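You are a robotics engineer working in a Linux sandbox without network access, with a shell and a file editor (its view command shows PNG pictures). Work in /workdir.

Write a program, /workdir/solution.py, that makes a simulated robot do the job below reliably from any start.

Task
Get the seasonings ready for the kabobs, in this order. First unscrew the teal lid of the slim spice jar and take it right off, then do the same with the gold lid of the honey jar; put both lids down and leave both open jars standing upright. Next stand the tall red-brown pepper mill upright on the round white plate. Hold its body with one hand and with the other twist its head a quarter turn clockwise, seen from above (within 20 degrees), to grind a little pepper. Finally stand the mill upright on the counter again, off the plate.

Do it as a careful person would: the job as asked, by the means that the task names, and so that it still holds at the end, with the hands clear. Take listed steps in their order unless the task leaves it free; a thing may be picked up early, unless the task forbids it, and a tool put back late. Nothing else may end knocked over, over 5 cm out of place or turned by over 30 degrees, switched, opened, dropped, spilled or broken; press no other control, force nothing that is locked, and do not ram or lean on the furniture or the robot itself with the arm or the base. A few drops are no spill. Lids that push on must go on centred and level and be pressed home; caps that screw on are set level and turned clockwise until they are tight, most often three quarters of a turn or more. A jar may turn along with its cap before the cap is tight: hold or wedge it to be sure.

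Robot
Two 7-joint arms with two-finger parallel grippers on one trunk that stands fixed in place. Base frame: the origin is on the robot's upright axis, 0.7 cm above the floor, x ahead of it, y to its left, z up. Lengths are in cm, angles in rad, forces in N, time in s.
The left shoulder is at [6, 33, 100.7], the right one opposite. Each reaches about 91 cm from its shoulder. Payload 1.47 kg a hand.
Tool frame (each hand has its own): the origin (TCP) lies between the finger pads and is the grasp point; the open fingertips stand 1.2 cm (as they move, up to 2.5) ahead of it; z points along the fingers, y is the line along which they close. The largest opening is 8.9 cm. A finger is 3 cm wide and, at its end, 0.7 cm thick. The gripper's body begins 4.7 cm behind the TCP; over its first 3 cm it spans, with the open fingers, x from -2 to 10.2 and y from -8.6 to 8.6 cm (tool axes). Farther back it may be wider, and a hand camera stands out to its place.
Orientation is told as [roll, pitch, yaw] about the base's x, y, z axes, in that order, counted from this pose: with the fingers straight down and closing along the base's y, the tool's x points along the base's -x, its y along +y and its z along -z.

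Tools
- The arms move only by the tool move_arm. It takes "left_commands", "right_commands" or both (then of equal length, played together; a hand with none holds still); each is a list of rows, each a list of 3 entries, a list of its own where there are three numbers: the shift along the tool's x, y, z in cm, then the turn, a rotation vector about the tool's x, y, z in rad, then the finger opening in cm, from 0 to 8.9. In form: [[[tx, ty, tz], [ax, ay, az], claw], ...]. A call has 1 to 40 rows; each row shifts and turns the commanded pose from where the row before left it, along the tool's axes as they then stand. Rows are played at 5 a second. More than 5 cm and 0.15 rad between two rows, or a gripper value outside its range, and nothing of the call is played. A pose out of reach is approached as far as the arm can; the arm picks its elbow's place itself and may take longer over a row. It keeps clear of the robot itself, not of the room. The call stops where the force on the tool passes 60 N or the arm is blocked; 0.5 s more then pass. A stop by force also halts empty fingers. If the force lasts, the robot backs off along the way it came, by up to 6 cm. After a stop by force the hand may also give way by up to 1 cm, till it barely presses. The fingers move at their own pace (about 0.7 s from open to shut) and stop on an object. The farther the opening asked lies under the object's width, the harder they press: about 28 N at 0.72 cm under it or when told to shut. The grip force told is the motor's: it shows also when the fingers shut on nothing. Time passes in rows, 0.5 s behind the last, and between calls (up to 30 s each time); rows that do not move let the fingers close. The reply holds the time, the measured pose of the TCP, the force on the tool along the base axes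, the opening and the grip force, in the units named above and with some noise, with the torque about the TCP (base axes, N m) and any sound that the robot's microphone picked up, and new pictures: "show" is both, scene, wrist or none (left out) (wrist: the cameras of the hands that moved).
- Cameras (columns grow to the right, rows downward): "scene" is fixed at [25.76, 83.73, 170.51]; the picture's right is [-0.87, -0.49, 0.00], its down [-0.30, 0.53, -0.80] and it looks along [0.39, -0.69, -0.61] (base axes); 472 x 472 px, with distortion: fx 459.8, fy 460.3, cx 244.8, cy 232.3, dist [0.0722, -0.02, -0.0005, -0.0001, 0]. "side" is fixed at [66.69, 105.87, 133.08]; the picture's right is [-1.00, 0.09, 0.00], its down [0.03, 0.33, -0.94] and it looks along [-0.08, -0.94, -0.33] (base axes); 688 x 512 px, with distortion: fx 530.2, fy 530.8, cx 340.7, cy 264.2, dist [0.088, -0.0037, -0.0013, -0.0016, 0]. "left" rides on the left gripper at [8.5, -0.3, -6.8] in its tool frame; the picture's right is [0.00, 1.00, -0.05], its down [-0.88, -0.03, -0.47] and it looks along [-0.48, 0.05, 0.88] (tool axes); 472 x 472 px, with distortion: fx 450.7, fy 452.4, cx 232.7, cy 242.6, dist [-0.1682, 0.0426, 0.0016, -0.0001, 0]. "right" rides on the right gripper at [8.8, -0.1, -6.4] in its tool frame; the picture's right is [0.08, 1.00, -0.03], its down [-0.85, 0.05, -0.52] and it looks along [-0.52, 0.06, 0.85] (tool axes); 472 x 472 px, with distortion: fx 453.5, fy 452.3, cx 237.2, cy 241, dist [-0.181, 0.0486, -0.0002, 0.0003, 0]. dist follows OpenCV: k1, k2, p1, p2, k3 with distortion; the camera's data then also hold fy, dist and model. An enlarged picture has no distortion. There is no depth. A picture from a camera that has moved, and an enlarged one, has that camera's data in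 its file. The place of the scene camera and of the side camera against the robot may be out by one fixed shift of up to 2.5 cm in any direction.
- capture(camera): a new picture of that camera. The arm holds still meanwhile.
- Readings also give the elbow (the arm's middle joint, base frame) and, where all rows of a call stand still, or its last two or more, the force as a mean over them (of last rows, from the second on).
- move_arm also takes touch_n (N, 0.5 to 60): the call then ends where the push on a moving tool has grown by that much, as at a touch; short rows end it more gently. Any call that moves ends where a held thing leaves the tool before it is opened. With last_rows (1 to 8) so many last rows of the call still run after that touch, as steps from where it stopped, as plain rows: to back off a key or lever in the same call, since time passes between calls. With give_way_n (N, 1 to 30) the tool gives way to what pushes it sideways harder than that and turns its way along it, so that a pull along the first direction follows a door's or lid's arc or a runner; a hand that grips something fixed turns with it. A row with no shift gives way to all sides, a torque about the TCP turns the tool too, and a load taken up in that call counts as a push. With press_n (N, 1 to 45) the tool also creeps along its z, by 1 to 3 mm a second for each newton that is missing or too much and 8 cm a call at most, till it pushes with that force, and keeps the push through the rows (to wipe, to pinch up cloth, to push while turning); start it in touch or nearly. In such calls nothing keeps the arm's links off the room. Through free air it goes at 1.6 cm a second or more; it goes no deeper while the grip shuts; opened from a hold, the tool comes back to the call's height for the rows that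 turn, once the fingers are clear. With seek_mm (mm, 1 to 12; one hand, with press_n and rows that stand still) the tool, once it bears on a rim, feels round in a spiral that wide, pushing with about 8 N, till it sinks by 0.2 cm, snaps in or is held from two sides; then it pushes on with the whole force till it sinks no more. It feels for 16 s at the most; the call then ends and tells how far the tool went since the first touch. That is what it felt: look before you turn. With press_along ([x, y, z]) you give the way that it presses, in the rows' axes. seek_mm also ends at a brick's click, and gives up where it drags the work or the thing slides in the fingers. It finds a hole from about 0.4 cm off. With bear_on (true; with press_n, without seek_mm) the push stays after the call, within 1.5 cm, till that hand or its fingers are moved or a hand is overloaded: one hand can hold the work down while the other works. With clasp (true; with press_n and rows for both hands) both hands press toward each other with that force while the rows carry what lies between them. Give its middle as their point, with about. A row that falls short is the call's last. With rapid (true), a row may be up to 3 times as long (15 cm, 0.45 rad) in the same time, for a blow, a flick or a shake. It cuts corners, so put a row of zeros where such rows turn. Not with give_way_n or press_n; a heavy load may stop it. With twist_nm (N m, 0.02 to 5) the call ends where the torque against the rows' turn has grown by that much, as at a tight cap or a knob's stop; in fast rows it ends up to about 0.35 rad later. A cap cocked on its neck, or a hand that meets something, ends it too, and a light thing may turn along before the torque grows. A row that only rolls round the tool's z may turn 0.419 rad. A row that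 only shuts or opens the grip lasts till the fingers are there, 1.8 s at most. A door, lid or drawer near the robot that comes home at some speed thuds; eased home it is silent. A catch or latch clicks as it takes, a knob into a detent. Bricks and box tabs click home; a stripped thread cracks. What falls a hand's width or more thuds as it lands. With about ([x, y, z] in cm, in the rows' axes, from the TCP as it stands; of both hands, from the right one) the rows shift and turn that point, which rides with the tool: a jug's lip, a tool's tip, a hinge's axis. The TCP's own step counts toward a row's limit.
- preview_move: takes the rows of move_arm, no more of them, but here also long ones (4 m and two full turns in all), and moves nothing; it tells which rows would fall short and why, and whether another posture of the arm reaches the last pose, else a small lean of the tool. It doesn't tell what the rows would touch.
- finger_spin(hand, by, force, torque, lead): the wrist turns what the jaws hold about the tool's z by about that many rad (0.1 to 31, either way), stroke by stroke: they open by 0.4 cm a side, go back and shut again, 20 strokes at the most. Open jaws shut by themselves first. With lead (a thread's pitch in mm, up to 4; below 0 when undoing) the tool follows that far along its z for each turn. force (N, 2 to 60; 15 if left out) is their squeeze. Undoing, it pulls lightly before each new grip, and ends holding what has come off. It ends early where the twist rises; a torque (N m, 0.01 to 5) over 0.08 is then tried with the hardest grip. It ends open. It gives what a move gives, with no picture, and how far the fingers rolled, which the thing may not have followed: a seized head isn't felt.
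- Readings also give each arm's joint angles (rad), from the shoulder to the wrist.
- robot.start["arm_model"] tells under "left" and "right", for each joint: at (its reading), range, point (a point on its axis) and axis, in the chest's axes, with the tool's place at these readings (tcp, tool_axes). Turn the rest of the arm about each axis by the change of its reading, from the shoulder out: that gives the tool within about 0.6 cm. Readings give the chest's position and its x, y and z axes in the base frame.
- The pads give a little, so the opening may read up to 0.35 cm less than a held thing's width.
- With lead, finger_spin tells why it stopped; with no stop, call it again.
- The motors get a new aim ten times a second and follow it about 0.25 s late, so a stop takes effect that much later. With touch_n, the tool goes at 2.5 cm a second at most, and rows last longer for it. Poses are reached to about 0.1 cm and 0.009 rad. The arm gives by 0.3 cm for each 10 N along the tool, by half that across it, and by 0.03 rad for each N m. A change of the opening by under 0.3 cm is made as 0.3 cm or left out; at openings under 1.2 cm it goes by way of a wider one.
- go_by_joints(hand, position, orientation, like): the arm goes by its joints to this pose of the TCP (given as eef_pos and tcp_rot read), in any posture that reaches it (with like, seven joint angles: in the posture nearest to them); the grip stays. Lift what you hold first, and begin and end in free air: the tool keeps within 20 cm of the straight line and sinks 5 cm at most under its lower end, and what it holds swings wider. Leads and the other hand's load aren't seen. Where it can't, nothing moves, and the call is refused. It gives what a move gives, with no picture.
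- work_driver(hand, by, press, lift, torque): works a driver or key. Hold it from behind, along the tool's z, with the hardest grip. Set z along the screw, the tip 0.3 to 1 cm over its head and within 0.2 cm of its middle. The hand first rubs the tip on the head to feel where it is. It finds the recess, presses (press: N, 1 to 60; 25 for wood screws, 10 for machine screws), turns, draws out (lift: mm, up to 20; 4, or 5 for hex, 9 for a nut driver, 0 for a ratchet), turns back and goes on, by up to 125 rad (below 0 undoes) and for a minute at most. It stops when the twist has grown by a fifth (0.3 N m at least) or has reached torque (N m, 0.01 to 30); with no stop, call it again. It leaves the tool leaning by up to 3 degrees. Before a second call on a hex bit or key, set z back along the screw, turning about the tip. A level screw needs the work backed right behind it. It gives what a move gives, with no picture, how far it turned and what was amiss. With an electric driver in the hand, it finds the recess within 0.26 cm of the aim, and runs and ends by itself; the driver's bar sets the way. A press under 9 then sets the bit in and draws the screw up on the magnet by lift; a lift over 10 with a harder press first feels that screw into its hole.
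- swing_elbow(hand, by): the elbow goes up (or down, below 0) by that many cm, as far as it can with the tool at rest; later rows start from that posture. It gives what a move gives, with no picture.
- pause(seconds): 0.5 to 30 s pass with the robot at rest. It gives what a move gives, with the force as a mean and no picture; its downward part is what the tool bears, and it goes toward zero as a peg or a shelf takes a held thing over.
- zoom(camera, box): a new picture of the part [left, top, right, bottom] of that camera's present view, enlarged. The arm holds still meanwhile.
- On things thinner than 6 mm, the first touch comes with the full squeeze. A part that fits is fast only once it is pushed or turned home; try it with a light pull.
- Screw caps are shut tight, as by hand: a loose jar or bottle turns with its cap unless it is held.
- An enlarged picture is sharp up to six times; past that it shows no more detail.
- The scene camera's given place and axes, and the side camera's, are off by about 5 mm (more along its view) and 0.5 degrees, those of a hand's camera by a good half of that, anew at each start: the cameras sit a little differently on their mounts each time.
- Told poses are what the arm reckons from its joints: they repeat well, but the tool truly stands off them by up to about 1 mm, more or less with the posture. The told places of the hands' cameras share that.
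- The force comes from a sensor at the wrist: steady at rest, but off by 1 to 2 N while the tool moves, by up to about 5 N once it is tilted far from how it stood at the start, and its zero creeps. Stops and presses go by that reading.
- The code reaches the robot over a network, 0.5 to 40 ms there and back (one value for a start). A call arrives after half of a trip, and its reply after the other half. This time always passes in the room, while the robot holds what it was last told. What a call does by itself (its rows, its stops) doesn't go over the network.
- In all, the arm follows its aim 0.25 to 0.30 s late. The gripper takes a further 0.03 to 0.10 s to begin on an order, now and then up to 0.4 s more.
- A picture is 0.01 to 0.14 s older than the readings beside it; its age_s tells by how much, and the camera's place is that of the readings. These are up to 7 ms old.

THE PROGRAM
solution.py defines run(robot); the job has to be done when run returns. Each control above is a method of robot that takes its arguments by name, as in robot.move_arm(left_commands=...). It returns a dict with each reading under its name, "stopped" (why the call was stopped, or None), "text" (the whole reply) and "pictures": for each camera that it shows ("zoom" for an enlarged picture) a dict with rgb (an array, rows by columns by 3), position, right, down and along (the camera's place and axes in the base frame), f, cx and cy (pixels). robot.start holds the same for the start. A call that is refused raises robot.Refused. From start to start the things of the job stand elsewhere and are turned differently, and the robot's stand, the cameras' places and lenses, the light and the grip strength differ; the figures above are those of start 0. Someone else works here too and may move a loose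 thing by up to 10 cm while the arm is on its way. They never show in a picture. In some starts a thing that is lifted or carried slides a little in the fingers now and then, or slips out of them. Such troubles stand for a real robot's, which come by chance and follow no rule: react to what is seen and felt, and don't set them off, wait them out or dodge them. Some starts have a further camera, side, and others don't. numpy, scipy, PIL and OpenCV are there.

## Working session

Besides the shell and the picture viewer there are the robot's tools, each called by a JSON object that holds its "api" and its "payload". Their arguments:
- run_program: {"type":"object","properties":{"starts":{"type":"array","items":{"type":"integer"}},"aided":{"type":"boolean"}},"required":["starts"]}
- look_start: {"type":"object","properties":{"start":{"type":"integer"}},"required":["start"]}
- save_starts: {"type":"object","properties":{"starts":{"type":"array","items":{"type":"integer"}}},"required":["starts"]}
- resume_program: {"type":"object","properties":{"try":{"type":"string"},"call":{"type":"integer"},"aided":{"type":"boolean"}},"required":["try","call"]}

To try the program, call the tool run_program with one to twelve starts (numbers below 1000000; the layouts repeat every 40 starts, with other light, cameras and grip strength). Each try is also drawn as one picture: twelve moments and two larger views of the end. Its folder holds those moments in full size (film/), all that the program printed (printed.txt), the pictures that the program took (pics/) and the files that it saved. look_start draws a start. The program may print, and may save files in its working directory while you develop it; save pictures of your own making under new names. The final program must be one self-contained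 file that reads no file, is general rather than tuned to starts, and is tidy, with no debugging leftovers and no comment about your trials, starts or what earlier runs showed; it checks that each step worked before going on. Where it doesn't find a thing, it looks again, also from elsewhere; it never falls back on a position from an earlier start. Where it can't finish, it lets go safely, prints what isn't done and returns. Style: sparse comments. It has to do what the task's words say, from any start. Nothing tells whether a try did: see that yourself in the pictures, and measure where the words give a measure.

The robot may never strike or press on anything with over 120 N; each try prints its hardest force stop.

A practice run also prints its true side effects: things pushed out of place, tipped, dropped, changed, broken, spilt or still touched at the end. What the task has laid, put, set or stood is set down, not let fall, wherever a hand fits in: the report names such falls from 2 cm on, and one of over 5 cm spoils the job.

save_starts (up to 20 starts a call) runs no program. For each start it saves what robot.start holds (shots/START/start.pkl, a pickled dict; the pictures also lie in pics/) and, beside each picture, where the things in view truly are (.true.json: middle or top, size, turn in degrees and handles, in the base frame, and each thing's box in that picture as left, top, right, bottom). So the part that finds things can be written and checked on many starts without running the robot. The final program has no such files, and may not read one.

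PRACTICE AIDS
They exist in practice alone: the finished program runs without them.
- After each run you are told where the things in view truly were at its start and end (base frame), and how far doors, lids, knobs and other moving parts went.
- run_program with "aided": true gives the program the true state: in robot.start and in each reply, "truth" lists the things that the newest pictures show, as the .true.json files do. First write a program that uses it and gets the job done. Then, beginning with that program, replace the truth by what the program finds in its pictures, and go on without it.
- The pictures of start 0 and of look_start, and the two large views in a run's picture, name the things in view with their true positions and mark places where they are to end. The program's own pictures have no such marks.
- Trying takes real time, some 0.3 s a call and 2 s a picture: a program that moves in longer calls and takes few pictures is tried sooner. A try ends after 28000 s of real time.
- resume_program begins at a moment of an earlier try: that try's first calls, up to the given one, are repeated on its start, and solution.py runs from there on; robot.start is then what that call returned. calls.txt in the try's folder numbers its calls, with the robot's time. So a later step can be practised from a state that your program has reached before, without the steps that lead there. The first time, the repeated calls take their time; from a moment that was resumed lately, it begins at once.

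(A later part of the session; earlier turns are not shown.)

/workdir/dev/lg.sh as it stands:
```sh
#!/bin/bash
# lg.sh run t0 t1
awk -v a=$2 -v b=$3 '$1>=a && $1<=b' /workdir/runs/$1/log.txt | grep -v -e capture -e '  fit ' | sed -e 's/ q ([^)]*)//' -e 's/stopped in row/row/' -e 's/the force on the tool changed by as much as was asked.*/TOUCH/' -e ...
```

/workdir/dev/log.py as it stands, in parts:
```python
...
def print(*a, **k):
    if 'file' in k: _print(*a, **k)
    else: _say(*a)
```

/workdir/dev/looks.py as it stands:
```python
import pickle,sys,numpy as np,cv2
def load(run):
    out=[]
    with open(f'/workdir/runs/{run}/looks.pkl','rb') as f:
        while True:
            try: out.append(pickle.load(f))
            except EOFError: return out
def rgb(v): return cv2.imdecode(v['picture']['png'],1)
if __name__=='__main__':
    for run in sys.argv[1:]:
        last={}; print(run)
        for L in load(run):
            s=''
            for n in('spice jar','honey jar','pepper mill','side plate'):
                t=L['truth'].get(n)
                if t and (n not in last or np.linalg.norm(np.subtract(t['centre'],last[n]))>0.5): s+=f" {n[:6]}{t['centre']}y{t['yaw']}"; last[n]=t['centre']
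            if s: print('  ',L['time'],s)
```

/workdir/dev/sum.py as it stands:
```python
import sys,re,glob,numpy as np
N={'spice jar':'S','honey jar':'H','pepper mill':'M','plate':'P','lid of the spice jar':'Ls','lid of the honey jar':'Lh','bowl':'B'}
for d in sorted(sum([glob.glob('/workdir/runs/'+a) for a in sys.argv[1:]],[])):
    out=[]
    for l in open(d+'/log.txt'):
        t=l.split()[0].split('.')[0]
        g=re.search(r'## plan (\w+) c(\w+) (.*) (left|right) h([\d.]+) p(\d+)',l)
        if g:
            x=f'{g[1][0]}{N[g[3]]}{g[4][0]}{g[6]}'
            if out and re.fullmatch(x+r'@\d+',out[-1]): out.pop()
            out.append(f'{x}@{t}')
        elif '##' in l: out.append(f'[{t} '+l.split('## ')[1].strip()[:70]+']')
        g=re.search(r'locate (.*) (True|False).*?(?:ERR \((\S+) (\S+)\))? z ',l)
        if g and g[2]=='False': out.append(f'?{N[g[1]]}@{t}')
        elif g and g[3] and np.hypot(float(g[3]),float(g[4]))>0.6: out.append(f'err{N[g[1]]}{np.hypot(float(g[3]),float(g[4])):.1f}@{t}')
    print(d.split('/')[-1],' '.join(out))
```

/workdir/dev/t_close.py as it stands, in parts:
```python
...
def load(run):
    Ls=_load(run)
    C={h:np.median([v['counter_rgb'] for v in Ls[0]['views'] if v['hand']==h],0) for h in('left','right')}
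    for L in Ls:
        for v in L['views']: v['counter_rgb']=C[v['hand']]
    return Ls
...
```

{"api": "run_program", "payload": {"starts": [88,90,93,94,95,96,97,99,100], "aided": true}}

```text
start 88: the program ran to its end; ended at 508 s after 288 calls; force stops 0; side effects: none; picture: runs/017_start88/film.png
truly, at the start (base frame, cm): spice jar middle [71.8, 9.7, 97.2], turned -170.0 degrees; honey jar middle [68.0, -7.5, 97.0], turned 169.0 degrees; pepper mill middle [59.3, -15.4, 102.0], turned -137.0 degrees; side plate middle [64.2, 41.8, 93.2], turned -81.0 degrees; head of the pepper mill middle [59.3, -15.4, 113.3], turned to -0.0 degrees (shut 0.0, open 360.0); long counter top [87.9, -3.7, 92.2], turned -2.0 degrees
truly, at the end (base frame, cm): spice jar middle [72.1, 9.6, 97.2], turned -169.0 degrees; honey jar middle [68.1, -7.7, 97.0], turned 173.0 degrees; pepper mill middle [72.5, 56.3, 102.0], turned -66.0 degrees; side plate middle [64.0, 39.2, 93.2], turned -85.0 degrees; head of the pepper mill middle [72.5, 56.3, 113.3], turned to 90.1 degrees (shut 0.0, open 360.0); long counter top [87.9, -3.7, 92.2], turned -2.0 degrees
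truly, parts that move: head of the pepper mill turns from 0 (shut) to 360 (open) degrees: -0 at the start, -0 to 90.1 on the way, 90.1 at the end; kitchen scale tare button slides from 0 (shut) to 2 (open) mm: -0 at the start, -0 to -0 on the way, -0 at the end; baking drawer slides from 0 (shut) to 360 (open) mm: 0 at the start, 0 to 0 on the way, 0 at the end; cutlery drawer slides from 0 (shut) to 360 (open) mm: 0 at the start, 0 to 0 on the way, 0 at the end; foil drawer slides from 0 (shut) to 360 (open) mm: 65.5 at the start, 65.5 to 65.5 on the way, 65.5 at the end; pantry drawer slides from 0 (shut) to 360 (open) mm: 0 at the start, 0 to 0 on the way, 0 at the end
508 Done.

start 90: the program ran to its end; ended at 505 s after 268 calls; force stops 0; side effects: none; picture: runs/017_start90/film.png
truly, at the start (base frame, cm): spice jar middle [64.2, 25.2, 97.0], turned -12.0 degrees; honey jar middle [67.6, 16.4, 96.8], turned -91.0 degrees; pepper mill middle [68.3, -16.2, 101.8], turned 142.0 degrees; side plate middle [57.4, 53.0, 93.0], turned -117.0 degrees; head of the pepper mill middle [68.3, -16.2, 113.1], turned to -0.0 degrees (shut 0.0, open 360.0); long counter top [84.5, 5.7, 92.0], turned 5.0 degrees
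truly, at the end (base frame, cm): spice jar middle [64.3, 25.3, 97.0], turned 7.0 degrees; honey jar middle [67.6, 16.3, 96.8], turned -92.0 degrees; pepper mill middle [63.3, 68.5, 101.8], turned -149.0 degrees; side plate middle [57.5, 51.7, 93.0], turned -117.0 degrees; head of the pepper mill middle [63.3, 68.5, 113.1], turned to 90.0 degrees (shut 0.0, open 360.0); long counter top [84.5, 5.7, 92.0], turned 5.0 degrees
truly, parts that move: head of the pepper mill turns from 0 (shut) to 360 (open) degrees: -0 at the start, -0 to 90 on the way, 90 at the end; kitchen scale tare button slides from 0 (shut) to 2 (open) mm: -0 at the start, -0 to -0 on the way, -0 at the end; cutlery drawer slides from 0 (shut) to 360 (open) mm: 0 at the start, 0 to 0 on the way, 0 at the end; baking drawer slides from 0 (shut) to 360 (open) mm: 0 at the start, 0 to 0 on the way, 0 at the end; pantry drawer slides from 0 (shut) to 360 (open) mm: 0 at the start, 0 to 0 on the way, 0 at the end; foil drawer slides from 0 (shut) to 360 (open) mm: 0 at the start, 0 to 0 on the way, 0 at the end
440 Setback: the left hand fell short of its aim
505 Done.

start 93: the program ran to its end; ended at 368 s after 206 calls; force stops 0; side effects: none; picture: runs/017_start93/film.png
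truly, at the start (base frame, cm): spice jar middle [69.2, 10.0, 96.0], turned 61.0 degrees; honey jar middle [62.9, -16.9, 95.8], turned 59.0 degrees; pepper mill middle [74.2, -27.3, 100.9], turned 117.0 degrees; side plate middle [60.7, 26.3, 92.0], turned -114.0 degrees; head of the pepper mill middle [74.2, -27.3, 112.2], turned to -0.0 degrees (shut 0.0, open 360.0); long counter top [89.3, -11.4, 91.0], turned 5.0 degrees; lid middle [62.9, -16.9, 100.3], turned 59.0 degrees
truly, at the end (base frame, cm): spice jar middle [69.1, 10.1, 96.0], turned 61.0 degrees; honey jar middle [62.8, -17.0, 95.8], turned 59.0 degrees; pepper mill middle [67.8, 47.0, 100.9], turned 178.0 degrees; side plate middle [60.9, 26.5, 92.0], turned -114.0 degrees; head of the pepper mill middle [67.8, 47.0, 112.2], turned to 89.0 degrees (shut 0.0, open 360.0); long counter top [89.3, -11.4, 91.0], turned 5.0 degrees
truly, parts that move: head of the pepper mill turns from 0 (shut) to 360 (open) degrees: -0 at the start, -0 to 89 on the way, 89 at the end; kitchen scale tare button slides from 0 (shut) to 2 (open) mm: -0 at the start, -0 to -0 on the way, -0 at the end; baking drawer slides from 0 (shut) to 360 (open) mm: 0 at the start, 0 to 0 on the way, 0 at the end; cutlery drawer slides from 0 (shut) to 360 (open) mm: 35.9 at the start, 35.9 to 35.9 on the way, 35.9 at the end; pantry drawer slides from 0 (shut) to 360 (open) mm: 0 at the start, 0 to 0 on the way, 0 at the end
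368 Done.

start 94: the program ran to its end; ended at 494 s after 276 calls; force stops 0; side effects: none; picture: runs/017_start94/film.png
truly, at the start (base frame, cm): spice jar middle [76.6, 10.8, 95.9], turned -82.0 degrees; honey jar middle [67.1, 1.0, 95.7], turned 45.0 degrees; pepper mill middle [61.8, -39.3, 100.7], turned 133.0 degrees; side plate middle [58.9, 47.6, 91.8], turned -158.0 degrees; head of the pepper mill middle [61.8, -39.3, 112.0], turned to -0.0 degrees (shut 0.0, open 360.0); long counter top [89.6, -4.5, 90.9], turned 3.0 degrees; lid middle [67.1, 1.0, 100.1], turned 45.0 degrees
truly, at the end (base frame, cm): spice jar middle [76.8, 10.7, 95.9], turned -80.0 degrees; honey jar middle [67.3, 0.9, 95.7], turned 49.0 degrees; pepper mill middle [71.2, 60.3, 100.7], turned -147.0 degrees; side plate middle [59.0, 47.5, 91.8], turned -158.0 degrees; head of the pepper mill middle [71.2, 60.3, 112.0], turned to 89.6 degrees (shut 0.0, open 360.0); long counter top [89.6, -4.5, 90.9], turned 3.0 degrees
truly, parts that move: head of the pepper mill turns from 0 (shut) to 360 (open) degrees: -0 at the start, -0.1 to 89.6 on the way, 89.6 at the end; kitchen scale tare button slides from 0 (shut) to 2 (open) mm: -0 at the start, -0 to -0 on the way, -0 at the end; baking drawer slides from 0 (shut) to 360 (open) mm: 0 at the start, 0 to 0 on the way, 0 at the end; pantry drawer slides from 0 (shut) to 360 (open) mm: 0 at the start, 0 to 0 on the way, 0 at the end; cutlery drawer slides from 0 (shut) to 360 (open) mm: 0 at the start, 0 to 0 on the way, 0 at the end; foil drawer slides from 0 (shut) to 360 (open) mm: 59.4 at the start, 59.4 to 59.4 on the way, 59.4 at the end
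494 Done.

start 95: the program ran to its end; ended at 419 s after 241 calls; force stops 0; side effects: none; picture: runs/017_start95/film.png
truly, at the start (base frame, cm): spice jar middle [68.3, 9.7, 96.0], turned 72.0 degrees; honey jar middle [60.4, -13.2, 95.8], turned -107.0 degrees; pepper mill middle [68.8, -35.2, 100.8], turned 18.0 degrees; side plate middle [63.0, 40.9, 92.0], turned 12.0 degrees; head of the pepper mill middle [68.8, -35.2, 112.1], turned to -0.0 degrees (shut 0.0, open 360.0); long counter top [86.0, -11.6, 91.0], turned -3.0 degrees; lid middle [60.4, -13.2, 100.2], turned -107.0 degrees
truly, at the end (base frame, cm): spice jar middle [68.3, 9.6, 96.0], turned 71.0 degrees; honey jar middle [60.4, -13.2, 95.8], turned -107.0 degrees; pepper mill middle [74.9, 52.1, 100.8], turned 87.0 degrees; side plate middle [63.4, 40.9, 92.0], turned 12.0 degrees; head of the pepper mill middle [75.0, 52.1, 112.1], turned to 89.5 degrees (shut 0.0, open 360.0); long counter top [86.0, -11.6, 91.0], turned -3.0 degrees
truly, parts that move: head of the pepper mill turns from 0 (shut) to 360 (open) degrees: -0 at the start, -0.2 to 89.5 on the way, 89.5 at the end; kitchen scale tare button slides from 0 (shut) to 2 (open) mm: -0 at the start, -0 to -0 on the way, -0 at the end; cutlery drawer slides from 0 (shut) to 360 (open) mm: 0 at the start, 0 to 0 on the way, 0 at the end; baking drawer slides from 0 (shut) to 360 (open) mm: 0 at the start, 0 to 0 on the way, 0 at the end; foil drawer slides from 0 (shut) to 360 (open) mm: 0 at the start, 0 to 0 on the way, 0 at the end; pantry drawer slides from 0 (shut) to 360 (open) mm: 0 at the start, 0 to 0 on the way, 0 at the end
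419 Done.

start 96: the program ran to its end; ended at 482 s after 262 calls; force stops 0; side effects: none; picture: runs/017_start96/film.png
truly, at the start (base frame, cm): spice jar middle [68.7, 10.6, 95.5], turned -173.0 degrees; honey jar middle [71.4, -4.8, 95.3], turned 108.0 degrees; pepper mill middle [59.1, -12.2, 100.4], turned 55.0 degrees; side plate middle [64.3, 58.4, 91.5], turned -2.0 degrees; head of the pepper mill middle [59.1, -12.2, 111.6], turned to -0.0 degrees (shut 0.0, open 360.0); long counter top [87.0, 1.1, 90.5], turned 2.0 degrees; lid middle [68.7, 10.6, 100.0], turned -173.0 degrees
truly, at the end (base frame, cm): spice jar middle [68.8, 10.5, 95.5], turned -175.0 degrees; honey jar middle [71.4, -4.8, 95.3], turned 107.0 degrees; pepper mill middle [69.5, 74.2, 100.4], turned 128.0 degrees; side plate middle [64.4, 58.2, 91.5], turned -2.0 degrees; head of the pepper mill middle [69.5, 74.2, 111.6], turned to 89.9 degrees (shut 0.0, open 360.0); long counter top [87.0, 1.1, 90.5], turned 2.0 degrees
truly, parts that move: head of the pepper mill turns from 0 (shut) to 360 (open) degrees: -0 at the start, -0 to 89.9 on the way, 89.9 at the end; kitchen scale tare button slides from 0 (shut) to 2 (open) mm: -0 at the start, -0 to -0 on the way, -0 at the end; baking drawer slides from 0 (shut) to 360 (open) mm: 0 at the start, 0 to 0 on the way, 0 at the end; foil drawer slides from 0 (shut) to 360 (open) mm: 0 at the start, 0 to 0 on the way, 0 at the end; pantry drawer slides from 0 (shut) to 360 (open) mm: 0 at the start, 0 to 0 on the way, 0 at the end; cutlery drawer slides from 0 (shut) to 360 (open) mm: 0 at the start, 0 to 0 on the way, 0 at the end
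482 Done.

start 97: the program ran to its end; ended at 476 s after 262 calls; force stops 0; side effects: none; picture: runs/017_start97/film.png
truly, at the start (base frame, cm): spice jar middle [64.4, 6.9, 96.3], turned -121.0 degrees; honey jar middle [71.6, -1.9, 96.1], turned -104.0 degrees; pepper mill middle [60.4, -25.0, 101.2], turned -174.0 degrees; side plate middle [63.3, 40.6, 92.3], turned -166.0 degrees; head of the pepper mill middle [60.4, -25.0, 112.5], turned to -0.0 degrees (shut 0.0, open 360.0); long counter top [89.1, 2.5, 91.3], turned 3.0 degrees
truly, at the end (base frame, cm): spice jar middle [64.3, 7.1, 96.3], turned -121.0 degrees; honey jar middle [71.7, -1.5, 96.1], turned -105.0 degrees; pepper mill middle [63.1, 58.5, 101.2], turned -109.0 degrees; side plate middle [63.4, 40.0, 92.3], turned -166.0 degrees; head of the pepper mill middle [63.1, 58.5, 112.5], turned to 89.3 degrees (shut 0.0, open 360.0); long counter top [89.1, 2.5, 91.3], turned 3.0 degrees
truly, parts that move: head of the pepper mill turns from 0 (shut) to 360 (open) degrees: -0 at the start, -0 to 89.3 on the way, 89.3 at the end; kitchen scale tare button slides from 0 (shut) to 2 (open) mm: -0 at the start, -0 to -0 on the way, -0 at the end; baking drawer slides from 0 (shut) to 360 (open) mm: 0 at the start, 0 to 0 on the way, 0 at the end; pantry drawer slides from 0 (shut) to 360 (open) mm: 0 at the start, 0 to 0 on the way, 0 at the end; cutlery drawer slides from 0 (shut) to 360 (open) mm: 40.5 at the start, 40.5 to 40.5 on the way, 40.5 at the end
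285 Setback: the left hand fell short of its aim
476 Done.

start 99: the program ran to its end; ended at 422 s after 238 calls; force stops 0; side effects: none; picture: runs/017_start99/film.png
truly, at the start (base frame, cm): spice jar middle [60.6, 9.5, 97.4], turned 3.0 degrees; honey jar middle [69.5, -8.5, 97.2], turned -107.0 degrees; pepper mill middle [73.4, -19.9, 102.2], turned -14.0 degrees; side plate middle [61.3, 24.0, 93.3], turned 89.0 degrees; head of the pepper mill middle [73.4, -19.9, 113.5], turned to -0.0 degrees (shut 0.0, open 360.0); long counter top [87.1, -0.2, 92.4], turned 1.0 degrees; lid middle [60.6, 9.5, 101.8], turned 3.0 degrees; lid middle [69.5, -8.5, 101.6], turned -107.0 degrees
truly, at the end (base frame, cm): spice jar middle [60.6, 9.5, 97.4], turned 3.0 degrees; honey jar middle [69.8, -8.4, 97.2], turned -108.0 degrees; pepper mill middle [61.9, 46.2, 102.2], turned 44.0 degrees; side plate middle [61.3, 24.0, 93.3], turned 89.0 degrees; head of the pepper mill middle [61.9, 46.2, 113.5], turned to 90.2 degrees (shut 0.0, open 360.0); long counter top [87.1, -0.2, 92.4], turned 1.0 degrees; lid middle [66.3, -43.7, 93.1], turned 148.0 degrees
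truly, parts that move: head of the pepper mill turns from 0 (shut) to 360 (open) degrees: -0 at the start, -0 to 90.2 on the way, 90.2 at the end; kitchen scale tare button slides from 0 (shut) to 2 (open) mm: -0 at the start, -0 to -0 on the way, -0 at the end; baking drawer slides from 0 (shut) to 360 (open) mm: 0 at the start, 0 to 0 on the way, 0 at the end; pantry drawer slides from 0 (shut) to 360 (open) mm: 0 at the start, 0 to 0 on the way, 0 at the end; cutlery drawer slides from 0 (shut) to 360 (open) mm: 0 at the start, 0 to 0 on the way, 0 at the end
422 Done.

start 100: the program ran to its end; ended at 521 s after 291 calls; force stops 0; side effects: none; picture: runs/017_start100/film.png
truly, at the start (base frame, cm): spice jar middle [58.7, 7.1, 95.9], turned 93.0 degrees; honey jar middle [67.6, -3.6, 95.7], turned -113.0 degrees; pepper mill middle [66.0, -35.0, 100.7], turned -122.0 degrees; side plate middle [68.7, 42.4, 91.9], turned -105.0 degrees; head of the pepper mill middle [66.0, -35.0, 112.0], turned to -0.0 degrees (shut 0.0, open 360.0); long counter top [88.3, -1.9, 90.9], turned -2.0 degrees; lid middle [58.7, 7.1, 100.3], turned 93.0 degrees; lid middle [67.6, -3.6, 100.1], turned -113.0 degrees
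truly, at the end (base frame, cm): spice jar middle [58.7, 7.1, 95.9], turned 97.0 degrees; honey jar middle [67.7, -3.7, 95.7], turned -116.0 degrees; pepper mill middle [70.9, 59.2, 100.7], turned -47.0 degrees; side plate middle [69.0, 42.3, 91.9], turned -103.0 degrees; head of the pepper mill middle [70.9, 59.2, 112.0], turned to 90.3 degrees (shut 0.0, open 360.0); long counter top [88.3, -1.9, 90.9], turned -2.0 degrees
truly, parts that move: head of the pepper mill turns from 0 (shut) to 360 (open) degrees: -0 at the start, -0 to 90.3 on the way, 90.3 at the end; kitchen scale tare button slides from 0 (shut) to 2 (open) mm: -0 at the start, -0 to -0 on the way, -0 at the end; baking drawer slides from 0 (shut) to 360 (open) mm: 0 at the start, 0 to 0 on the way, 0 at the end; pantry drawer slides from 0 (shut) to 360 (open) mm: 0 at the start, 0 to 0 on the way, 0 at the end; cutlery drawer slides from 0 (shut) to 360 (open) mm: 0 at the start, 0 to 0 on the way, 0 at the end; foil drawer slides from 0 (shut) to 360 (open) mm: 0 at the start, 0 to 0 on the way, 0 at the end
521 Done.
```

```bash
cd /workdir && export OMP_NUM_THREADS=1 OPENBLAS_NUM_THREADS=1 && python dev/sum.py '017_*'; dev/lg.sh 017_start90 425 470 190; echo; dev/lg.sh 017_start97 272 300 190
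```

```text
017_start100 cSr25@43 uSl12@90 cHl25@164 uHl12@196 cSr68@268 sPl44@303 cMr25@327 gMr14@366 cMl14@399 cHr25@429 sPl44@493 [521 Done.]
017_start88 cSl25@43 uSr12@91 cSl25@170 cHl25@197 uHl12@222 cHl25@293 sPl44@339 cMl14@357 gMr14@390 cMl14@431 sPl44@483 [508 Done.]
017_start90 cSl25@42 uSr12@89 cSl25@164 uHr12@195 sPl44@278 cMr25@301 gMr14@339 cMl14@371 sPl44@401 cSl25@424 [439 Setback: the left hand fell short of its aim] cSl25@454 [505 Done.]
017_start93 cSr25@42 uSr12@87 cSr25@159 uHl12@182 cMr25@262 gMr14@296 cMl14@327 [368 Done.]
017_start94 cSl68@43 uSl12@88 cSl68@160 cHl25@184 uHl12@209 sPl44@285 cMr25@310 gMr14@352 cMl14@390 cHl25@420 sPl44@453 [494 Done.]
017_start95 cSl25@43 uSr12@90 cSl25@160 uHl12@186 sPl44@263 cMr25@285 gMr14@323 cMl14@354 sPl44@385 [418 Done.]
017_start96 cSl25@42 uSr12@82 cSr25@158 cHl50@180 uHr12@206 cHl50@282 sPl44@309 cMl14@338 gMr14@371 cMl14@413 sPl44@445 [482 Done.]
017_start97 uSr12@41 cHr25@133 uHl12@155 sPl44@238 cMl25@264 [284 Setback: the left hand fell short of its aim] cMr25@302 gMr14@335 cMl14@381 cHr25@411 sPl44@437 [476 Done.]
017_start99 cSr25@42 uSr12@86 cHr25@154 uHl12@180 cSr25@263 cMr25@291 gMr14@320 cMl14@353 cHr25@382 [422 Done.]
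 427.4 #229 r 9  (49.83 -28.82 127.87 5.31 47.09) gap 8.90 F (0.5 0.2 0.6) T (-0.05 0.11 -0.01)  
 427.4    locate spice jar True (61.99 -27.68) ERR (0.09 0.02) z 91.95
 430.5 #231 l 12  (55.93 19.98 128.01 -15.50 47.09) gap 8.83 F (0.1 -0.7 0.4) T (0.09 0.03 0.10)  
 430.5    locate honey jar True (67.59 16.32) ERR (-0.01 0.02) z 91.95
 432.8 #233 r 7  (43.25 -54.53 127.91 -30.09 51.67) gap 8.90 F (0.4 0.5 0.2) T (-0.06 0.05 -0.04)  
 435.9 #234 l 13  (55.63 -15.14 107.64 -62.02 24.62) gap 7.84 F (0.4 -0.5 0.1) T (0.09 0.02 0.06)  
 435.9    locate spice jar True (61.95 -27.75) ERR (0.05 -0.05) z 91.95
 437.8 #236 l 6  (58.68 -21.76 99.46 -62.67 25.20) gap 7.84 F (0.6 -0.9 0.2) T (0.12 0.05 0.05)  
 437.8    locate spice jar True (61.89 -27.75) ERR (-0.01 -0.05) z 91.95
 439.5 #238 l 5  (61.39 -26.69 96.90 -62.27 24.91) gap 7.84 F (0.2 -0.8 0.1) T (0.11 0.01 0.08)  
 439.5 ## Setback: the left hand fell short of its aim
 442.3 #239 l 9  (55.36 -15.22 121.70 -61.98 25.08) gap 7.84 F (0.5 -0.5 -0.1) T (0.07 0.00 0.05)  
 446.6 #240 l 19  (43.46 54.46 127.92 29.82 52.18) gap 8.83 F (0.0 -0.6 0.9) T (0.01 0.06 0.03)  
 451.7 #241 l go_b 0  (43.27 54.47 127.91 30.00 52.07) gap 8.83 F (-0.2 -0.2 1.0) T (-0.03 0.06 0.01)  
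 454.1 #242 r 9  (49.73 -28.84 127.90 5.55 47.49) gap 8.90 F (0.7 0.3 0.6) T (-0.06 0.14 -0.02)  
 454.1    locate spice jar True (62.00 -27.64) ERR (0.10 0.06) z 91.95
 454.1 ## plan carry c24 spice jar left h4.6 p25 0 (62.0 -27.6) (64.2 25.2) cpu 0
 457.6 #244 l 12  (56.00 19.87 128.10 -15.29 47.09) gap 8.83 F (0.2 -1.0 0.4) T (0.12 0.04 0.12)  
 457.6    locate honey jar True (67.55 16.36) ERR (-0.05 0.06) z 91.95
 460.5 #246 l 11  (45.90 48.10 127.95 20.25 46.80) gap 8.83 F (0.2 -0.8 0.9) T (0.04 0.11 0.08)  
 460.5    locate plate True (57.53 51.74) ERR (0.03 0.04) z 91.95
 462.8 #248 r 7  (43.12 -54.53 127.84 -30.24 52.01) gap 8.90 F (0.4 0.5 0.2) T (-0.06 0.06 -0.06)  
 467.8 #249 l 21  (52.22 -17.28 107.38 -47.33 25.20) gap 7.84 F (0.4 -1.0 0.0) T (0.10 0.02 0.11)  
 467.8    locate spice jar True (62.00 -27.75) ERR (0.10 -0.05) z 91.95
 469.6 #251 l 6  (57.36 -22.72 99.52 -47.33 25.20) gap 7.84 F (0.6 -0.6 0.3) T (0.09 0.06 0.06)  
 469.6    locate spice jar True (61.94 -27.75) ERR (0.04 -0.05) z 91.95

 273.9 #156 r 10  (43.22 -54.51 127.50 -30.11 51.73) gap 8.85 F (-0.7 0.1 0.5) T (0.04 -0.03 0.05)  
 277.3 #157 l 14  (50.82 -14.18 118.87 -46.38 24.80) gap 7.94 F (-0.1 0.1 0.2) T (0.01 0.01 -0.01)  
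 277.3    locate pepper mill True (60.51 -24.35) ERR (-0.09 -0.05) z 91.48
 279.1 #159 l 6  (55.96 -19.62 110.65 -46.54 24.80) gap 7.94 F (0.0 0.2 0.1) T (-0.01 0.00 -0.02)  
 279.1    locate pepper mill True (60.51 -24.31) ERR (-0.09 -0.01) z 91.48
 280.8 #161 l 5  (60.27 -24.07 107.95 -46.54 25.20) gap 7.94 F (-0.7 -0.1 0.4) T (0.03 -0.01 0.07)  
 282.5 #162 l 1  (60.27 -24.10 107.87 -46.52 25.20) gap 4.41 F (-0.1 0.1 0.2) T (-0.04 0.03 0.00)  
 283.9 #163 l 5  (60.20 -23.98 110.27 -46.51 24.80) gap 4.41 F (0.1 -0.1 -1.6) T (0.04 0.02 -0.02)  
 284.7 #164 l 27  (60.28 -23.96 110.30 -46.44 24.80) gap 4.41 F (-0.1 0.1 -1.8) T (0.00 0.01 -0.01)  
 284.7 ## Setback: the left hand fell short of its aim
 287.8 #165 l 40 touch3 (60.24 -23.98 107.87 -46.62 24.80) gap 4.41 F (0.0 0.0 0.0) T (0.03 0.00 -0.01) row 13 (left hand): TOUCH
 288.9 #166 l 1  (60.25 -23.98 107.87 -46.62 24.80) gap 7.45 F (-0.3 0.1 0.2) T (0.01 0.00 0.01)  
 290.7 #167 l 6  (50.86 -13.98 121.26 -46.51 24.91) gap 7.45 F (-0.1 0.0 0.1) T (0.01 -0.01 0.01)  
 295.0 #168 l 19  (43.17 54.50 127.34 30.15 51.90) gap 8.89 F (0.1 0.1 0.4) T (-0.03 0.03 -0.01)  
 299.6 #169 l go_b 0  (43.21 54.51 127.44 29.76 52.18) gap 8.89 F (-0.2 0.0 0.0) T (-0.02 -0.03 -0.01)  
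```

```bash
cd /workdir && export OMP_NUM_THREADS=1 OPENBLAS_NUM_THREADS=1 && cat dev/carries.py; python dev/carries.py '017_*' | cut -c1-250 | head -40
```

```text
import sys,re,glob
for d in sorted(sum([glob.glob('runs/'+a) for a in sys.argv[1:]],[])):
    L=[l for l in open(d+'/log.txt') if '  fit' not in l and 'capture' not in l and 'locate' not in l and 'TRUTH' not in l]
    for i,l in enumerate(L):
        if '## plan carry' in l:
            rows=[]
            for m in L[i+1:]:
                if '##' in m: break
                g=re.search(r'^\s*([\d.]+).*\(([-\d. ]+)\) gap ([\d.]+) F \(([-\d. ]+)\)',m)
                if g: rows.append((float(g[1]),float(g[2].split()[2]),float(g[3]),float(g[4].split()[2]),'touch' in m))
            k=[j for j in range(1,len(rows)) if rows[j][2]<rows[j-1][2]-1.5 and abs(rows[j][1]-rows[j-1][1])<.3]
            if k:
                r=rows[k[-1]:]
                print(d[9:],' '.join(l.split()[5:10]),'|',' '.join('%+.1f/%.2f/%+.1f%s'%(x[1]-r[0][1],x[2],x[3]-r[0][3],'T'*x[4]) for x in r))
start100 spice jar right h4.6 p25 | +0.0/4.28/+0.0 +1.4/4.28/-1.6 +1.3/4.24/-2.0 -0.0/4.24/-0.3T +0.0/7.20/+0.2 +24.9/7.20/-0.2 +31.7/8.88/-0.3
start100 honey jar left h4.6 p25 | +0.0/6.88/+0.0 +1.3/6.88/-3.3 +1.4/6.88/-3.4 +0.0/6.88/-2.7T +0.0/8.88/-0.1 +25.2/8.88/-0.1 +32.2/8.88/+0.3
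start100 spice jar right h6.8 p68 | +0.0/4.28/+0.0 +4.4/4.28/-2.1 +4.2/4.28/-1.8 +0.0/4.28/-1.5T +0.0/7.24/+0.3 +22.4/7.24/+0.1 +29.5/8.84/+0.2
start100 pepper mill right h16.3 p25 | +0.0/4.45/+0.0 +4.2/4.45/-2.6 +4.0/4.45/-1.9 +0.5/4.45/+1.0T +0.6/7.47/+1.1 +13.4/7.47/+0.9 +19.7/8.88/+0.8
start100 pepper mill left h11.5 p14 | +0.0/4.00/+0.0 +3.7/4.00/-2.7 +3.6/4.00/-1.4 -0.6/4.00/+0.4T -0.6/6.99/+0.9 +22.5/6.99/+0.7 +24.6/8.88/+0.9
start100 honey jar right h4.6 p25 | +0.0/6.88/+0.0 +1.3/6.88/-4.2 +1.3/6.88/-4.8 +0.0/6.88/-3.2T +0.0/8.88/-0.8 +25.1/8.88/-1.4 +31.6/8.88/-1.4
start88 spice jar left h4.6 p25 | +0.0/4.28/+0.0 +1.2/4.28/-2.2 +1.3/4.28/-2.3 +0.0/4.28/-0.5T +0.0/7.29/-0.3 +25.3/7.29/-0.1 +31.6/8.88/-0.3
start88 spice jar left h4.6 p25 | +0.0/4.12/+0.0 +1.4/4.12/-1.8 +1.3/4.12/-2.0 -0.0/4.12/+0.0T -0.0/7.08/+0.3 +25.2/7.08/-0.1 +31.7/8.88/+0.1
start88 honey jar left h4.6 p25 | +0.0/6.89/+0.0 +1.3/6.89/-3.0 +1.3/6.89/-3.2 +0.0/6.89/-2.2T +0.0/8.84/-0.1 +25.3/8.84/-0.3 +31.7/8.84/-0.2
start88 honey jar left h4.6 p25 | +0.0/6.85/+0.0 +1.3/6.85/-3.3 +1.4/6.85/-3.0 -0.0/6.85/-2.1T -0.0/8.88/+0.1 +25.2/8.88/+0.7 +31.6/8.88/+0.1
start88 pepper mill left h11.5 p14 | +0.0/4.03/+0.0 +4.4/4.03/-2.5 +4.5/4.03/-2.5 +0.6/4.03/-0.2T +0.6/7.03/-0.2 +23.4/7.03/+0.4 +24.7/8.84/+0.2
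start88 pepper mill left h11.5 p14 | +0.0/4.03/+0.0 +3.7/4.03/-2.5 +3.7/4.03/-2.4 -0.6/4.03/+0.3T -0.6/7.03/+0.4 +22.5/7.03/+0.7 +24.1/8.88/+0.0
start90 spice jar left h4.6 p25 | +0.0/4.19/+0.0 +1.3/4.19/-1.0 +1.3/4.19/-1.7 +0.0/4.19/+0.0T +0.0/7.20/-0.5 +25.2/7.20/-0.9 +31.6/8.90/-1.1
start90 spice jar left h4.6 p25 | +0.0/4.22/+0.0 +1.3/4.22/-1.1 +1.4/4.22/-1.0 +0.0/4.22/+0.4T +0.0/7.23/-0.1 +25.1/7.23/-0.5 +31.4/8.83/-1.0
start90 pepper mill right h16.3 p25 | +0.0/4.42/+0.0 +4.4/4.42/-3.3 +4.4/4.42/-2.7 +0.6/4.35/-1.1T +0.6/7.33/+0.2 +13.6/7.33/+0.3 +19.4/8.90/+0.0
start90 pepper mill left h11.5 p14 | +0.0/3.90/+0.0 +3.7/3.90/-3.6 +3.6/3.90/-3.4 -0.6/3.90/-0.9T -0.6/6.85/-0.3 +22.6/6.85/-0.6 +24.0/8.83/-1.4
start90 spice jar left h4.6 p25 | +0.0/4.13/+0.0 +1.2/4.13/-1.0 +1.5/4.13/-0.2 +0.0/4.13/+1.0T +0.0/7.17/+0.7 +25.2/7.17/+0.7 +31.5/8.90/+0.0 +31.3/8.90/+0.4 +31.2/8.90/+0.5 +31.5/8.90/+0.5 +31.3/8.90/+0.1 +31.4/8.90/-0.6
start93 spice jar right h4.6 p25 | +0.0/4.29/+0.0 +1.2/4.29/-2.6 +1.3/4.29/-2.5 +0.0/4.29/+0.0T +0.0/7.33/+0.0 +25.3/7.33/-0.3 +31.5/8.90/-0.4
start93 spice jar right h4.6 p25 | +0.0/4.22/+0.0 +1.2/4.22/-2.4 +1.3/4.22/-2.2 +0.0/4.22/+0.1T +0.0/7.20/+0.0 +25.1/7.20/-0.4 +31.6/8.90/-0.4
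start93 pepper mill right h16.3 p25 | +0.0/4.42/+0.0 +4.4/4.42/-2.3 +4.5/4.42/-2.1 +0.6/4.42/+0.3T +0.6/7.39/+0.3 +13.7/7.39/+0.4 +19.7/8.90/-0.1
start93 pepper mill left h11.5 p14 | +0.0/4.03/+0.0 +3.5/4.03/-2.4 +3.6/4.03/-2.4 -0.6/4.03/+0.1T -0.6/7.01/+0.1 +22.3/7.01/-0.1 +23.7/8.90/-0.1 +23.5/8.90/-0.2 +23.9/8.90/+1.2 +23.8/8.90/+1.1 +23.8/8.90/+0.0
start94 spice jar left h6.8 p68 | +0.0/4.21/+0.0 +1.2/4.21/-2.1 +1.5/4.21/-2.0 +0.0/4.21/-1.0T -0.1/7.16/+0.4 +22.6/7.16/+0.5 +30.0/8.87/+0.9
start94 spice jar left h6.8 p68 | +0.0/4.21/+0.0 +1.2/4.21/-2.1 +1.5/4.21/-2.0 +0.0/4.21/-1.8T +0.0/7.25/-0.4 +22.5/7.25/-0.2 +30.0/8.84/-0.4
start94 honey jar left h4.6 p25 | +0.0/6.76/+0.0 +1.2/6.76/-4.5 +1.3/6.76/-4.4 +0.0/6.76/-2.6T +0.0/8.87/+0.1 +25.1/8.87/+0.0 +32.2/8.87/-0.2
start94 pepper mill right h16.3 p25 | +0.0/4.35/+0.0 +4.2/4.35/-5.7 +4.4/4.32/-4.7 +0.6/4.32/-2.7T +0.6/7.37/-2.6 +13.6/7.37/-2.5 +19.7/8.84/-2.1
start94 pepper mill left h11.5 p14 | +0.0/4.00/+0.0 +3.6/4.00/-2.6 +3.5/3.97/-3.3 -0.6/3.97/-1.0T -0.6/6.93/-0.9 +22.5/6.93/-0.8 +24.6/8.87/-0.8
start94 honey jar left h4.6 p25 | +0.0/6.73/+0.0 +1.3/6.73/-4.5 +1.7/6.79/+0.6 +1.6/6.76/-2.1T +1.6/8.87/-0.3 +25.2/8.87/-0.3 +32.2/8.87/-0.4
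start95 spice jar left h4.6 p25 | +0.0/4.28/+0.0 +1.3/4.28/-3.9 +1.3/4.28/-3.8 +0.0/4.28/-3.2T +0.0/7.32/-0.2 +25.2/7.32/-0.3 +31.2/8.88/-0.7
start95 spice jar left h4.6 p25 | +0.0/4.16/+0.0 +1.4/4.16/-3.7 +1.4/4.16/-3.3 +0.0/4.16/-2.7T +0.0/7.12/-0.3 +25.2/7.12/-0.5 +31.3/8.88/-0.3
start95 pepper mill right h16.3 p25 | +0.0/4.36/+0.0 +4.1/4.36/-5.1 +4.1/4.36/-4.4 +0.6/4.36/-3.6T +0.6/7.40/-1.8 +13.4/7.40/-1.8 +19.1/8.88/-1.6
start95 pepper mill left h11.5 p14 | +0.0/3.96/+0.0 +3.6/3.96/-3.0 +3.5/3.96/-2.5 -0.6/3.96/-0.3T -0.6/7.00/+0.4 +22.6/7.00/+0.2 +23.6/8.88/+0.4
start96 spice jar left h4.6 p25 | +0.0/4.29/+0.0 +1.3/4.29/-1.4 +1.5/4.29/+1.5 +1.5/4.29/+1.1T +1.5/7.31/-0.1 +25.4/7.31/+0.4 +31.5/8.87/-0.1
start96 spice jar right h4.6 p25 | +0.0/4.12/+0.0 +1.3/4.12/-1.5 +1.3/4.12/-1.6 -0.0/4.12/-0.2T -0.0/7.08/-0.3 +25.1/7.08/-0.1 +31.3/8.87/-0.5
start96 honey jar left h6.6 p50 | +0.0/6.96/+0.0 +1.2/6.96/-3.7 +1.3/6.96/-3.7 -0.0/6.96/-2.3T -0.0/8.87/+0.1 +22.8/8.87/+0.2 +29.5/8.87/+0.2
start96 honey jar left h6.6 p50 | +0.0/6.96/+0.0 +1.2/6.96/-3.6 +1.3/6.96/-3.7 +0.0/6.96/-1.6T +0.0/8.87/-0.3 +22.8/8.87/+0.0 +29.5/8.87/+0.1
start96 pepper mill left h11.5 p14 | +0.0/3.97/+0.0 +4.3/3.97/-3.4 +4.2/3.97/-3.2 +0.6/3.97/-0.4T +0.6/6.99/-0.2 +23.2/6.99/-0.1 +24.6/8.87/+0.0
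start96 pepper mill left h11.5 p14 | +0.0/4.00/+0.0 +3.7/4.00/-3.3 +3.6/4.00/-3.3 -0.6/4.00/+0.1T -0.6/6.99/+0.0 +22.7/6.99/-0.3 +24.0/8.87/-0.1
start97 honey jar right h4.6 p25 | +0.0/6.84/+0.0 +1.0/6.84/-7.4 +1.3/6.84/-8.2 -0.0/6.84/-6.6T -0.0/8.89/-3.7 +25.1/8.89/-3.9 +31.5/8.89/-3.2
start97 pepper mill left h16.3 p25 | +0.0/4.41/+0.0 +2.4/4.41/-1.8 +2.4/4.41/-2.0
start97 pepper mill right h16.3 p25 | +0.0/4.41/+0.0 +4.2/4.41/-1.1 +4.0/4.41/-2.7 +0.6/4.41/-0.3T +0.6/7.45/-0.5 +13.2/7.45/-0.3 +19.6/8.85/-0.1
```

```bash
cd /workdir && grep -E "#(234|236|238|249|251|253) " runs/017_start90/log.txt | cut -c1-200; grep -E "#(15[0-9]|16[0-4]) l " runs/017_start97/log.txt | cut -c1-200; sed -n '160,166p' runs/017_start97/calls.txt | cut -c1-400; grep -B8 "fell short" runs/016_start35/log.txt | grep -v "fit\|capture" | cut -c1-200; python -c "
import pickle;S=pickle.load(open('shots/0/start.pkl','rb'));m=S['arm_model']['left'];print(m['range']);print(m['axis']);print(m['point'])"
```

```text
 435.9 #234 l move 13  (55.63 -15.14 107.64 -62.02 24.62) gap 7.84 F (0.4 -0.5 0.1) T (0.09 0.02 0.06) q (1.2 0.7 -1.0 1.6 -1.3 -0.9 1.5)  
 437.8 #236 l move 6  (58.68 -21.76 99.46 -62.67 25.20) gap 7.84 F (0.6 -0.9 0.2) T (0.12 0.05 0.05) q (1.0 0.9 -0.8 1.3 -1.2 -0.8 1.5)  
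 439.5 #238 l move 5  (61.39 -26.69 96.90 -62.27 24.91) gap 7.84 F (0.2 -0.8 0.1) T (0.11 0.01 0.08) q (0.8 1.3 -0.8 0.5 -1.5 -0.7 2.0)  
 467.8 #249 l move 21  (52.22 -17.28 107.38 -47.33 25.20) gap 7.84 F (0.4 -1.0 0.0) T (0.10 0.02 0.11) q (1.2 0.3 -0.5 2.0 -0.7 -0.3 0.7)  
 469.6 #251 l move 6  (57.36 -22.72 99.52 -47.33 25.20) gap 7.84 F (0.6 -0.6 0.3) T (0.09 0.06 0.06) q (1.1 0.6 -0.5 1.7 -0.7 -0.4 0.8)  
 471.3 #253 l move 5  (61.63 -27.39 96.61 -47.26 24.97) gap 7.84 F (0.0 -0.7 0.7) T (0.13 0.05 0.11) q (0.9 0.9 -0.3 1.3 -0.7 -0.3 0.8)  
 264.1 #150 l move 7  (52.17 28.15 127.80 -5.88 47.20) gap 8.89 F (0.0 -0.2 0.0) T (0.02 -0.01 0.02) q (-0.9 0.2 1.2 1.1 2.8 -1.3 -3.0)  
 277.3 #157 l move 14  (50.82 -14.18 118.87 -46.38 24.80) gap 7.94 F (-0.1 0.1 0.2) T (0.01 0.01 -0.01) q (0.0 0.4 1.2 1.5 2.1 -0.6 -2.3)  
 279.1 #159 l move 6  (55.96 -19.62 110.65 -46.54 24.80) gap 7.94 F (0.0 0.2 0.1) T (-0.01 0.00 -0.02) q (0.3 0.6 0.9 1.4 1.7 -0.5 -2.0)  
 280.8 #161 l move 5  (60.27 -24.07 107.95 -46.54 25.20) gap 7.94 F (-0.7 -0.1 0.4) T (0.03 -0.01 0.07) q (0.5 1.0 1.0 0.8 1.8 -0.6 -2.5)  
 282.5 #162 l move 1  (60.27 -24.10 107.87 -46.52 25.20) gap 4.41 F (-0.1 0.1 0.2) T (-0.04 0.03 0.00) q (0.5 1.0 1.0 0.8 1.8 -0.6 -2.5)  
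 283.9 #163 l move 5  (60.20 -23.98 110.27 -46.51 24.80) gap 4.41 F (0.1 -0.1 -1.6) T (0.04 0.02 -0.02) q (0.6 1.1 1.3 0.5 1.6 -0.8 -2.7)  
 284.7 #164 l move 27  (60.28 -23.96 110.30 -46.44 24.80) gap 4.41 F (-0.1 0.1 -1.8) T (0.00 0.01 -0.01) q (0.6 1.1 1.3 0.5 1.6 -0.8 -2.7)  
160 279.1 s capture
161 280.8 s move_arm
162 282.5 s move_arm
163 283.9 s move_arm
164 284.7 s move_arm
165 287.8 s move_arm
166 288.9 s move_arm
 444.3    locate spice jar True (73.60 60.01) ERR (0.10 -0.09) z 91.72
 447.1 #242 l move 11  (68.90 58.16 103.75 21.73 49.66) gap 7.84 F (-0.1 1.2 0.6) T (-0.18 0.05 -0.12) q (0.1 1.1 -1.5 0.9 -1.7 -1.2 2.6)  
 447.1    locate spice jar True (73.45 60.16) ERR (-0.05 0.06) z 91.72
 448.8 #244 l move 5  (71.94 59.59 99.26 22.16 50.29) gap 7.84 F (-0.3 1.3 0.4) T (-0.18 0.01 -0.12) q (-0.2 1.2 -1.5 0.5 -1.6 -1.2 2.8)  
 448.8 ## Setback: the left hand fell short of its aim
[[-3.05433, 3.05433], [-2.02458, 2.05949], [-3.05433, 3.05433], [-0.05236, 3.15905], [-3.05433, 3.05433], [-1.65806, 3.10669], [-3.05433, 3.05433]]
[[0.0, 0.0, -1.0], [0.6084, 0.7937, 0.0], [0.1719, -0.1318, -0.9763], [0.6576, 0.7533, 0.0141], [-0.6578, 0.5832, -0.4767], [0.6638, 0.7479, -0.0011], [0.0001, 0.0014, 1.0]]
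[[6.0, 33.0, 0.0], [6.0, 33.0, 0.0], [0.96, 36.86, 28.6], [4.81, 33.48, 29.74], [24.5, 15.86, 52.88], [24.5, 15.86, 52.88], [30.18, 10.8, 43.18]]
```

```bash
cd /workdir && export OMP_NUM_THREADS=1 OPENBLAS_NUM_THREADS=1 && python dev/sum.py '013_*' '016_*' | cut -c1-420; ls runs/016_start23 runs/009_start1; grep -il "out of place\|pushed" runs/*/*.txt | head
```

```text
013_start1 cSl68@42 uSl12@87 cHr25@157 uHr12@183 cHr25@255 sPl60@277 cMl25@301 gMr14@335 cMl14@374 sPl60@407 cMl14@436 sPl60@458 cSl50@476 [518 Done.]
013_start25 cSl25@43 uSl12@88 cSl25@162 cHl25@188 uHl12@217 sPl60@296 cSl50@329 cMl25@367 gMr14@400 cMl25@442 cSl50@498 sPl60@520 cHl25@543 cSl50@572 [612 Done.]
013_start3 cSl50@45 uSl12@91 uHr12@173 cHl25@253 cSl25@281 sPl60@317 cMr14@343 gMr14@377 cMl14@423 sPl60@453 cHl25@477 [513 Done.]
013_start6 cSr25@43 uSl12@86 cMr14@168 cHr68@197 uHl12@225 sPl60@310 cMr25@342 gMr14@380 cMl14@412 cHr68@444 sPl60@474 cSr25@500 [547 Done.]
016_start11 cSr68@45 uSr12@94 cSr68@165 uHl12@194 cHl25@276 cMl14@304 gMr14@340 cMl14@378 cHl25@406 [442 Done.]
016_start12 cSl25@44 uSl12@99 ?S@104 [104 Setback: the spice jar is not where it was] uSl12@113 cHl25@189 uHl12@216 cSr50@296
016_start18 cSr25@42 uSl12@93 cHl25@178 uHr12@200 cHl25@276 sPl60@303 cMr14@328 gMr14@362 cMr14@412 sPl60@442 cMl14@471 cSr25@499 [543 Done.]
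016_start22 cSr68@37 uSl12@78 cSr68@160 uHl12@187 sPr60@264 ?P@280 [280 Setback: the plate is not where it was] sPr60@289 ?P@299 [299 Setback: the plate is not where it was] sPr60@308 ?P@321 [321 Setback: the plate is not where it was] sPr60@330 ?P@341 [341 Setback: the plate is not where it was] sPr60@350 ?P@363 [363 Setback: the plate is not where it was] sPr60@372 ?P@385 [385 Setback: the plate is not where it was
016_start23 cMr14@43 cSl68@94 uSl12@121 cSl68@197 cHl25@219 uHr12@245 sPl60@323 cLsr62@345 cLhr62@372 cHr25@401 cMr14@442 gMr14@478 cMl14@531 sPl60@560 cHr25@584 [633 Done.]
016_start28 cMr14@43 cSr68@95 uSl12@127 cSr68@210 uHl12@238 cMr25@320 gMr14@358 cMl14@404 [444 Done.]
016_start35 uSr12@45 uHr12@150 cSl25@226 sPl60@261 cMl25@286 gMr14@315 cMl14@356 sPl60@388 cMl14@414 cSl50@434 [448 Setback: the left hand fell short of its aim] cSl50@460 [500 Done.]
016_start37 cMr14@42 cSl68@88 uSr12@115 uHr12@191 sPl60@264 errH1.2@270 sPl60@304 cMr25@322 gMr14@352 cMl14@398 sPl60@432 cSl68@455 [491 Done.]
016_start38 cSr68@39 uSl12@78 uHl12@158 cMr68@244 gMl14@282 cMl14@324 [359 Done.]
016_start7 cSl25@43 uSl12@92 cHl25@168 uHr12@194 cHl25@284 cSl25@307 sPl60@335 cMr14@355 gMr14@393 cMl14@424 sPl60@454 [483 Done.]
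runs/009_start1:
calls.txt
film
film.png
log.txt
looks.pkl
pics
printed.txt
solution.py

runs/016_start23:
calls.txt
film
film.png
log.txt
looks.pkl
pics
printed.txt
solution.py
```

```bash
cd /workdir && export OMP_NUM_THREADS=1 OPENBLAS_NUM_THREADS=1 && cat > dev/jumps.py <<'EOF'
import sys,glob,re,numpy as np
sys.path.insert(0,'dev')
from looks import load
for d in sorted(sum([glob.glob('runs/'+a) for a in sys.argv[1:]],[])):
    try: Ls=load(d[5:])
    except Exception as e: print(d,e); continue
    log=[l for l in open(d+'/log.txt')]
    acts=[(float(l.split()[0]),l) for l in log if 'press_n' in l or 'touch_n' in l]
    plans=[(float(l.split()[0]),l) for l in log if '## plan' in l]
    for a,b in zip(Ls,Ls[1:]):
        for n in ('spice jar','honey jar','pepper mill','side plate'):
            if n in a['truth'] and n in b['truth']:
                p,q=np.array(a['truth'][n]['centre']),np.array(b['truth'][n]['centre'])
                if np.linalg.norm(p-q)>1:
                    mine=any(n.replace('side ','') in ([l for t2,l in plans if t2<=t] or [''])[-1] and (n!='side plate' or 'press_n' in x) for t,x in acts if a['time']-25<=t<=b['time'])
                    if not mine: print(d[5:],n,a['time'],b['time'],p.round(1),q.round(1))
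EOF
python dev/jumps.py '009_*' '013_*' '016_*' '017_*'
```

```text
009_start1 side plate 316.8 334.2 [59.7 28.3 92.4] [59.7 30.8 92.4]
009_start25 side plate 280.2 303.5 [65.6 23.4 92.4] [68.3 35.7 92.4]
009_start6 side plate 321.2 344.8 [59.3 20.6 91.8] [71.8  2.5 91.8]
```

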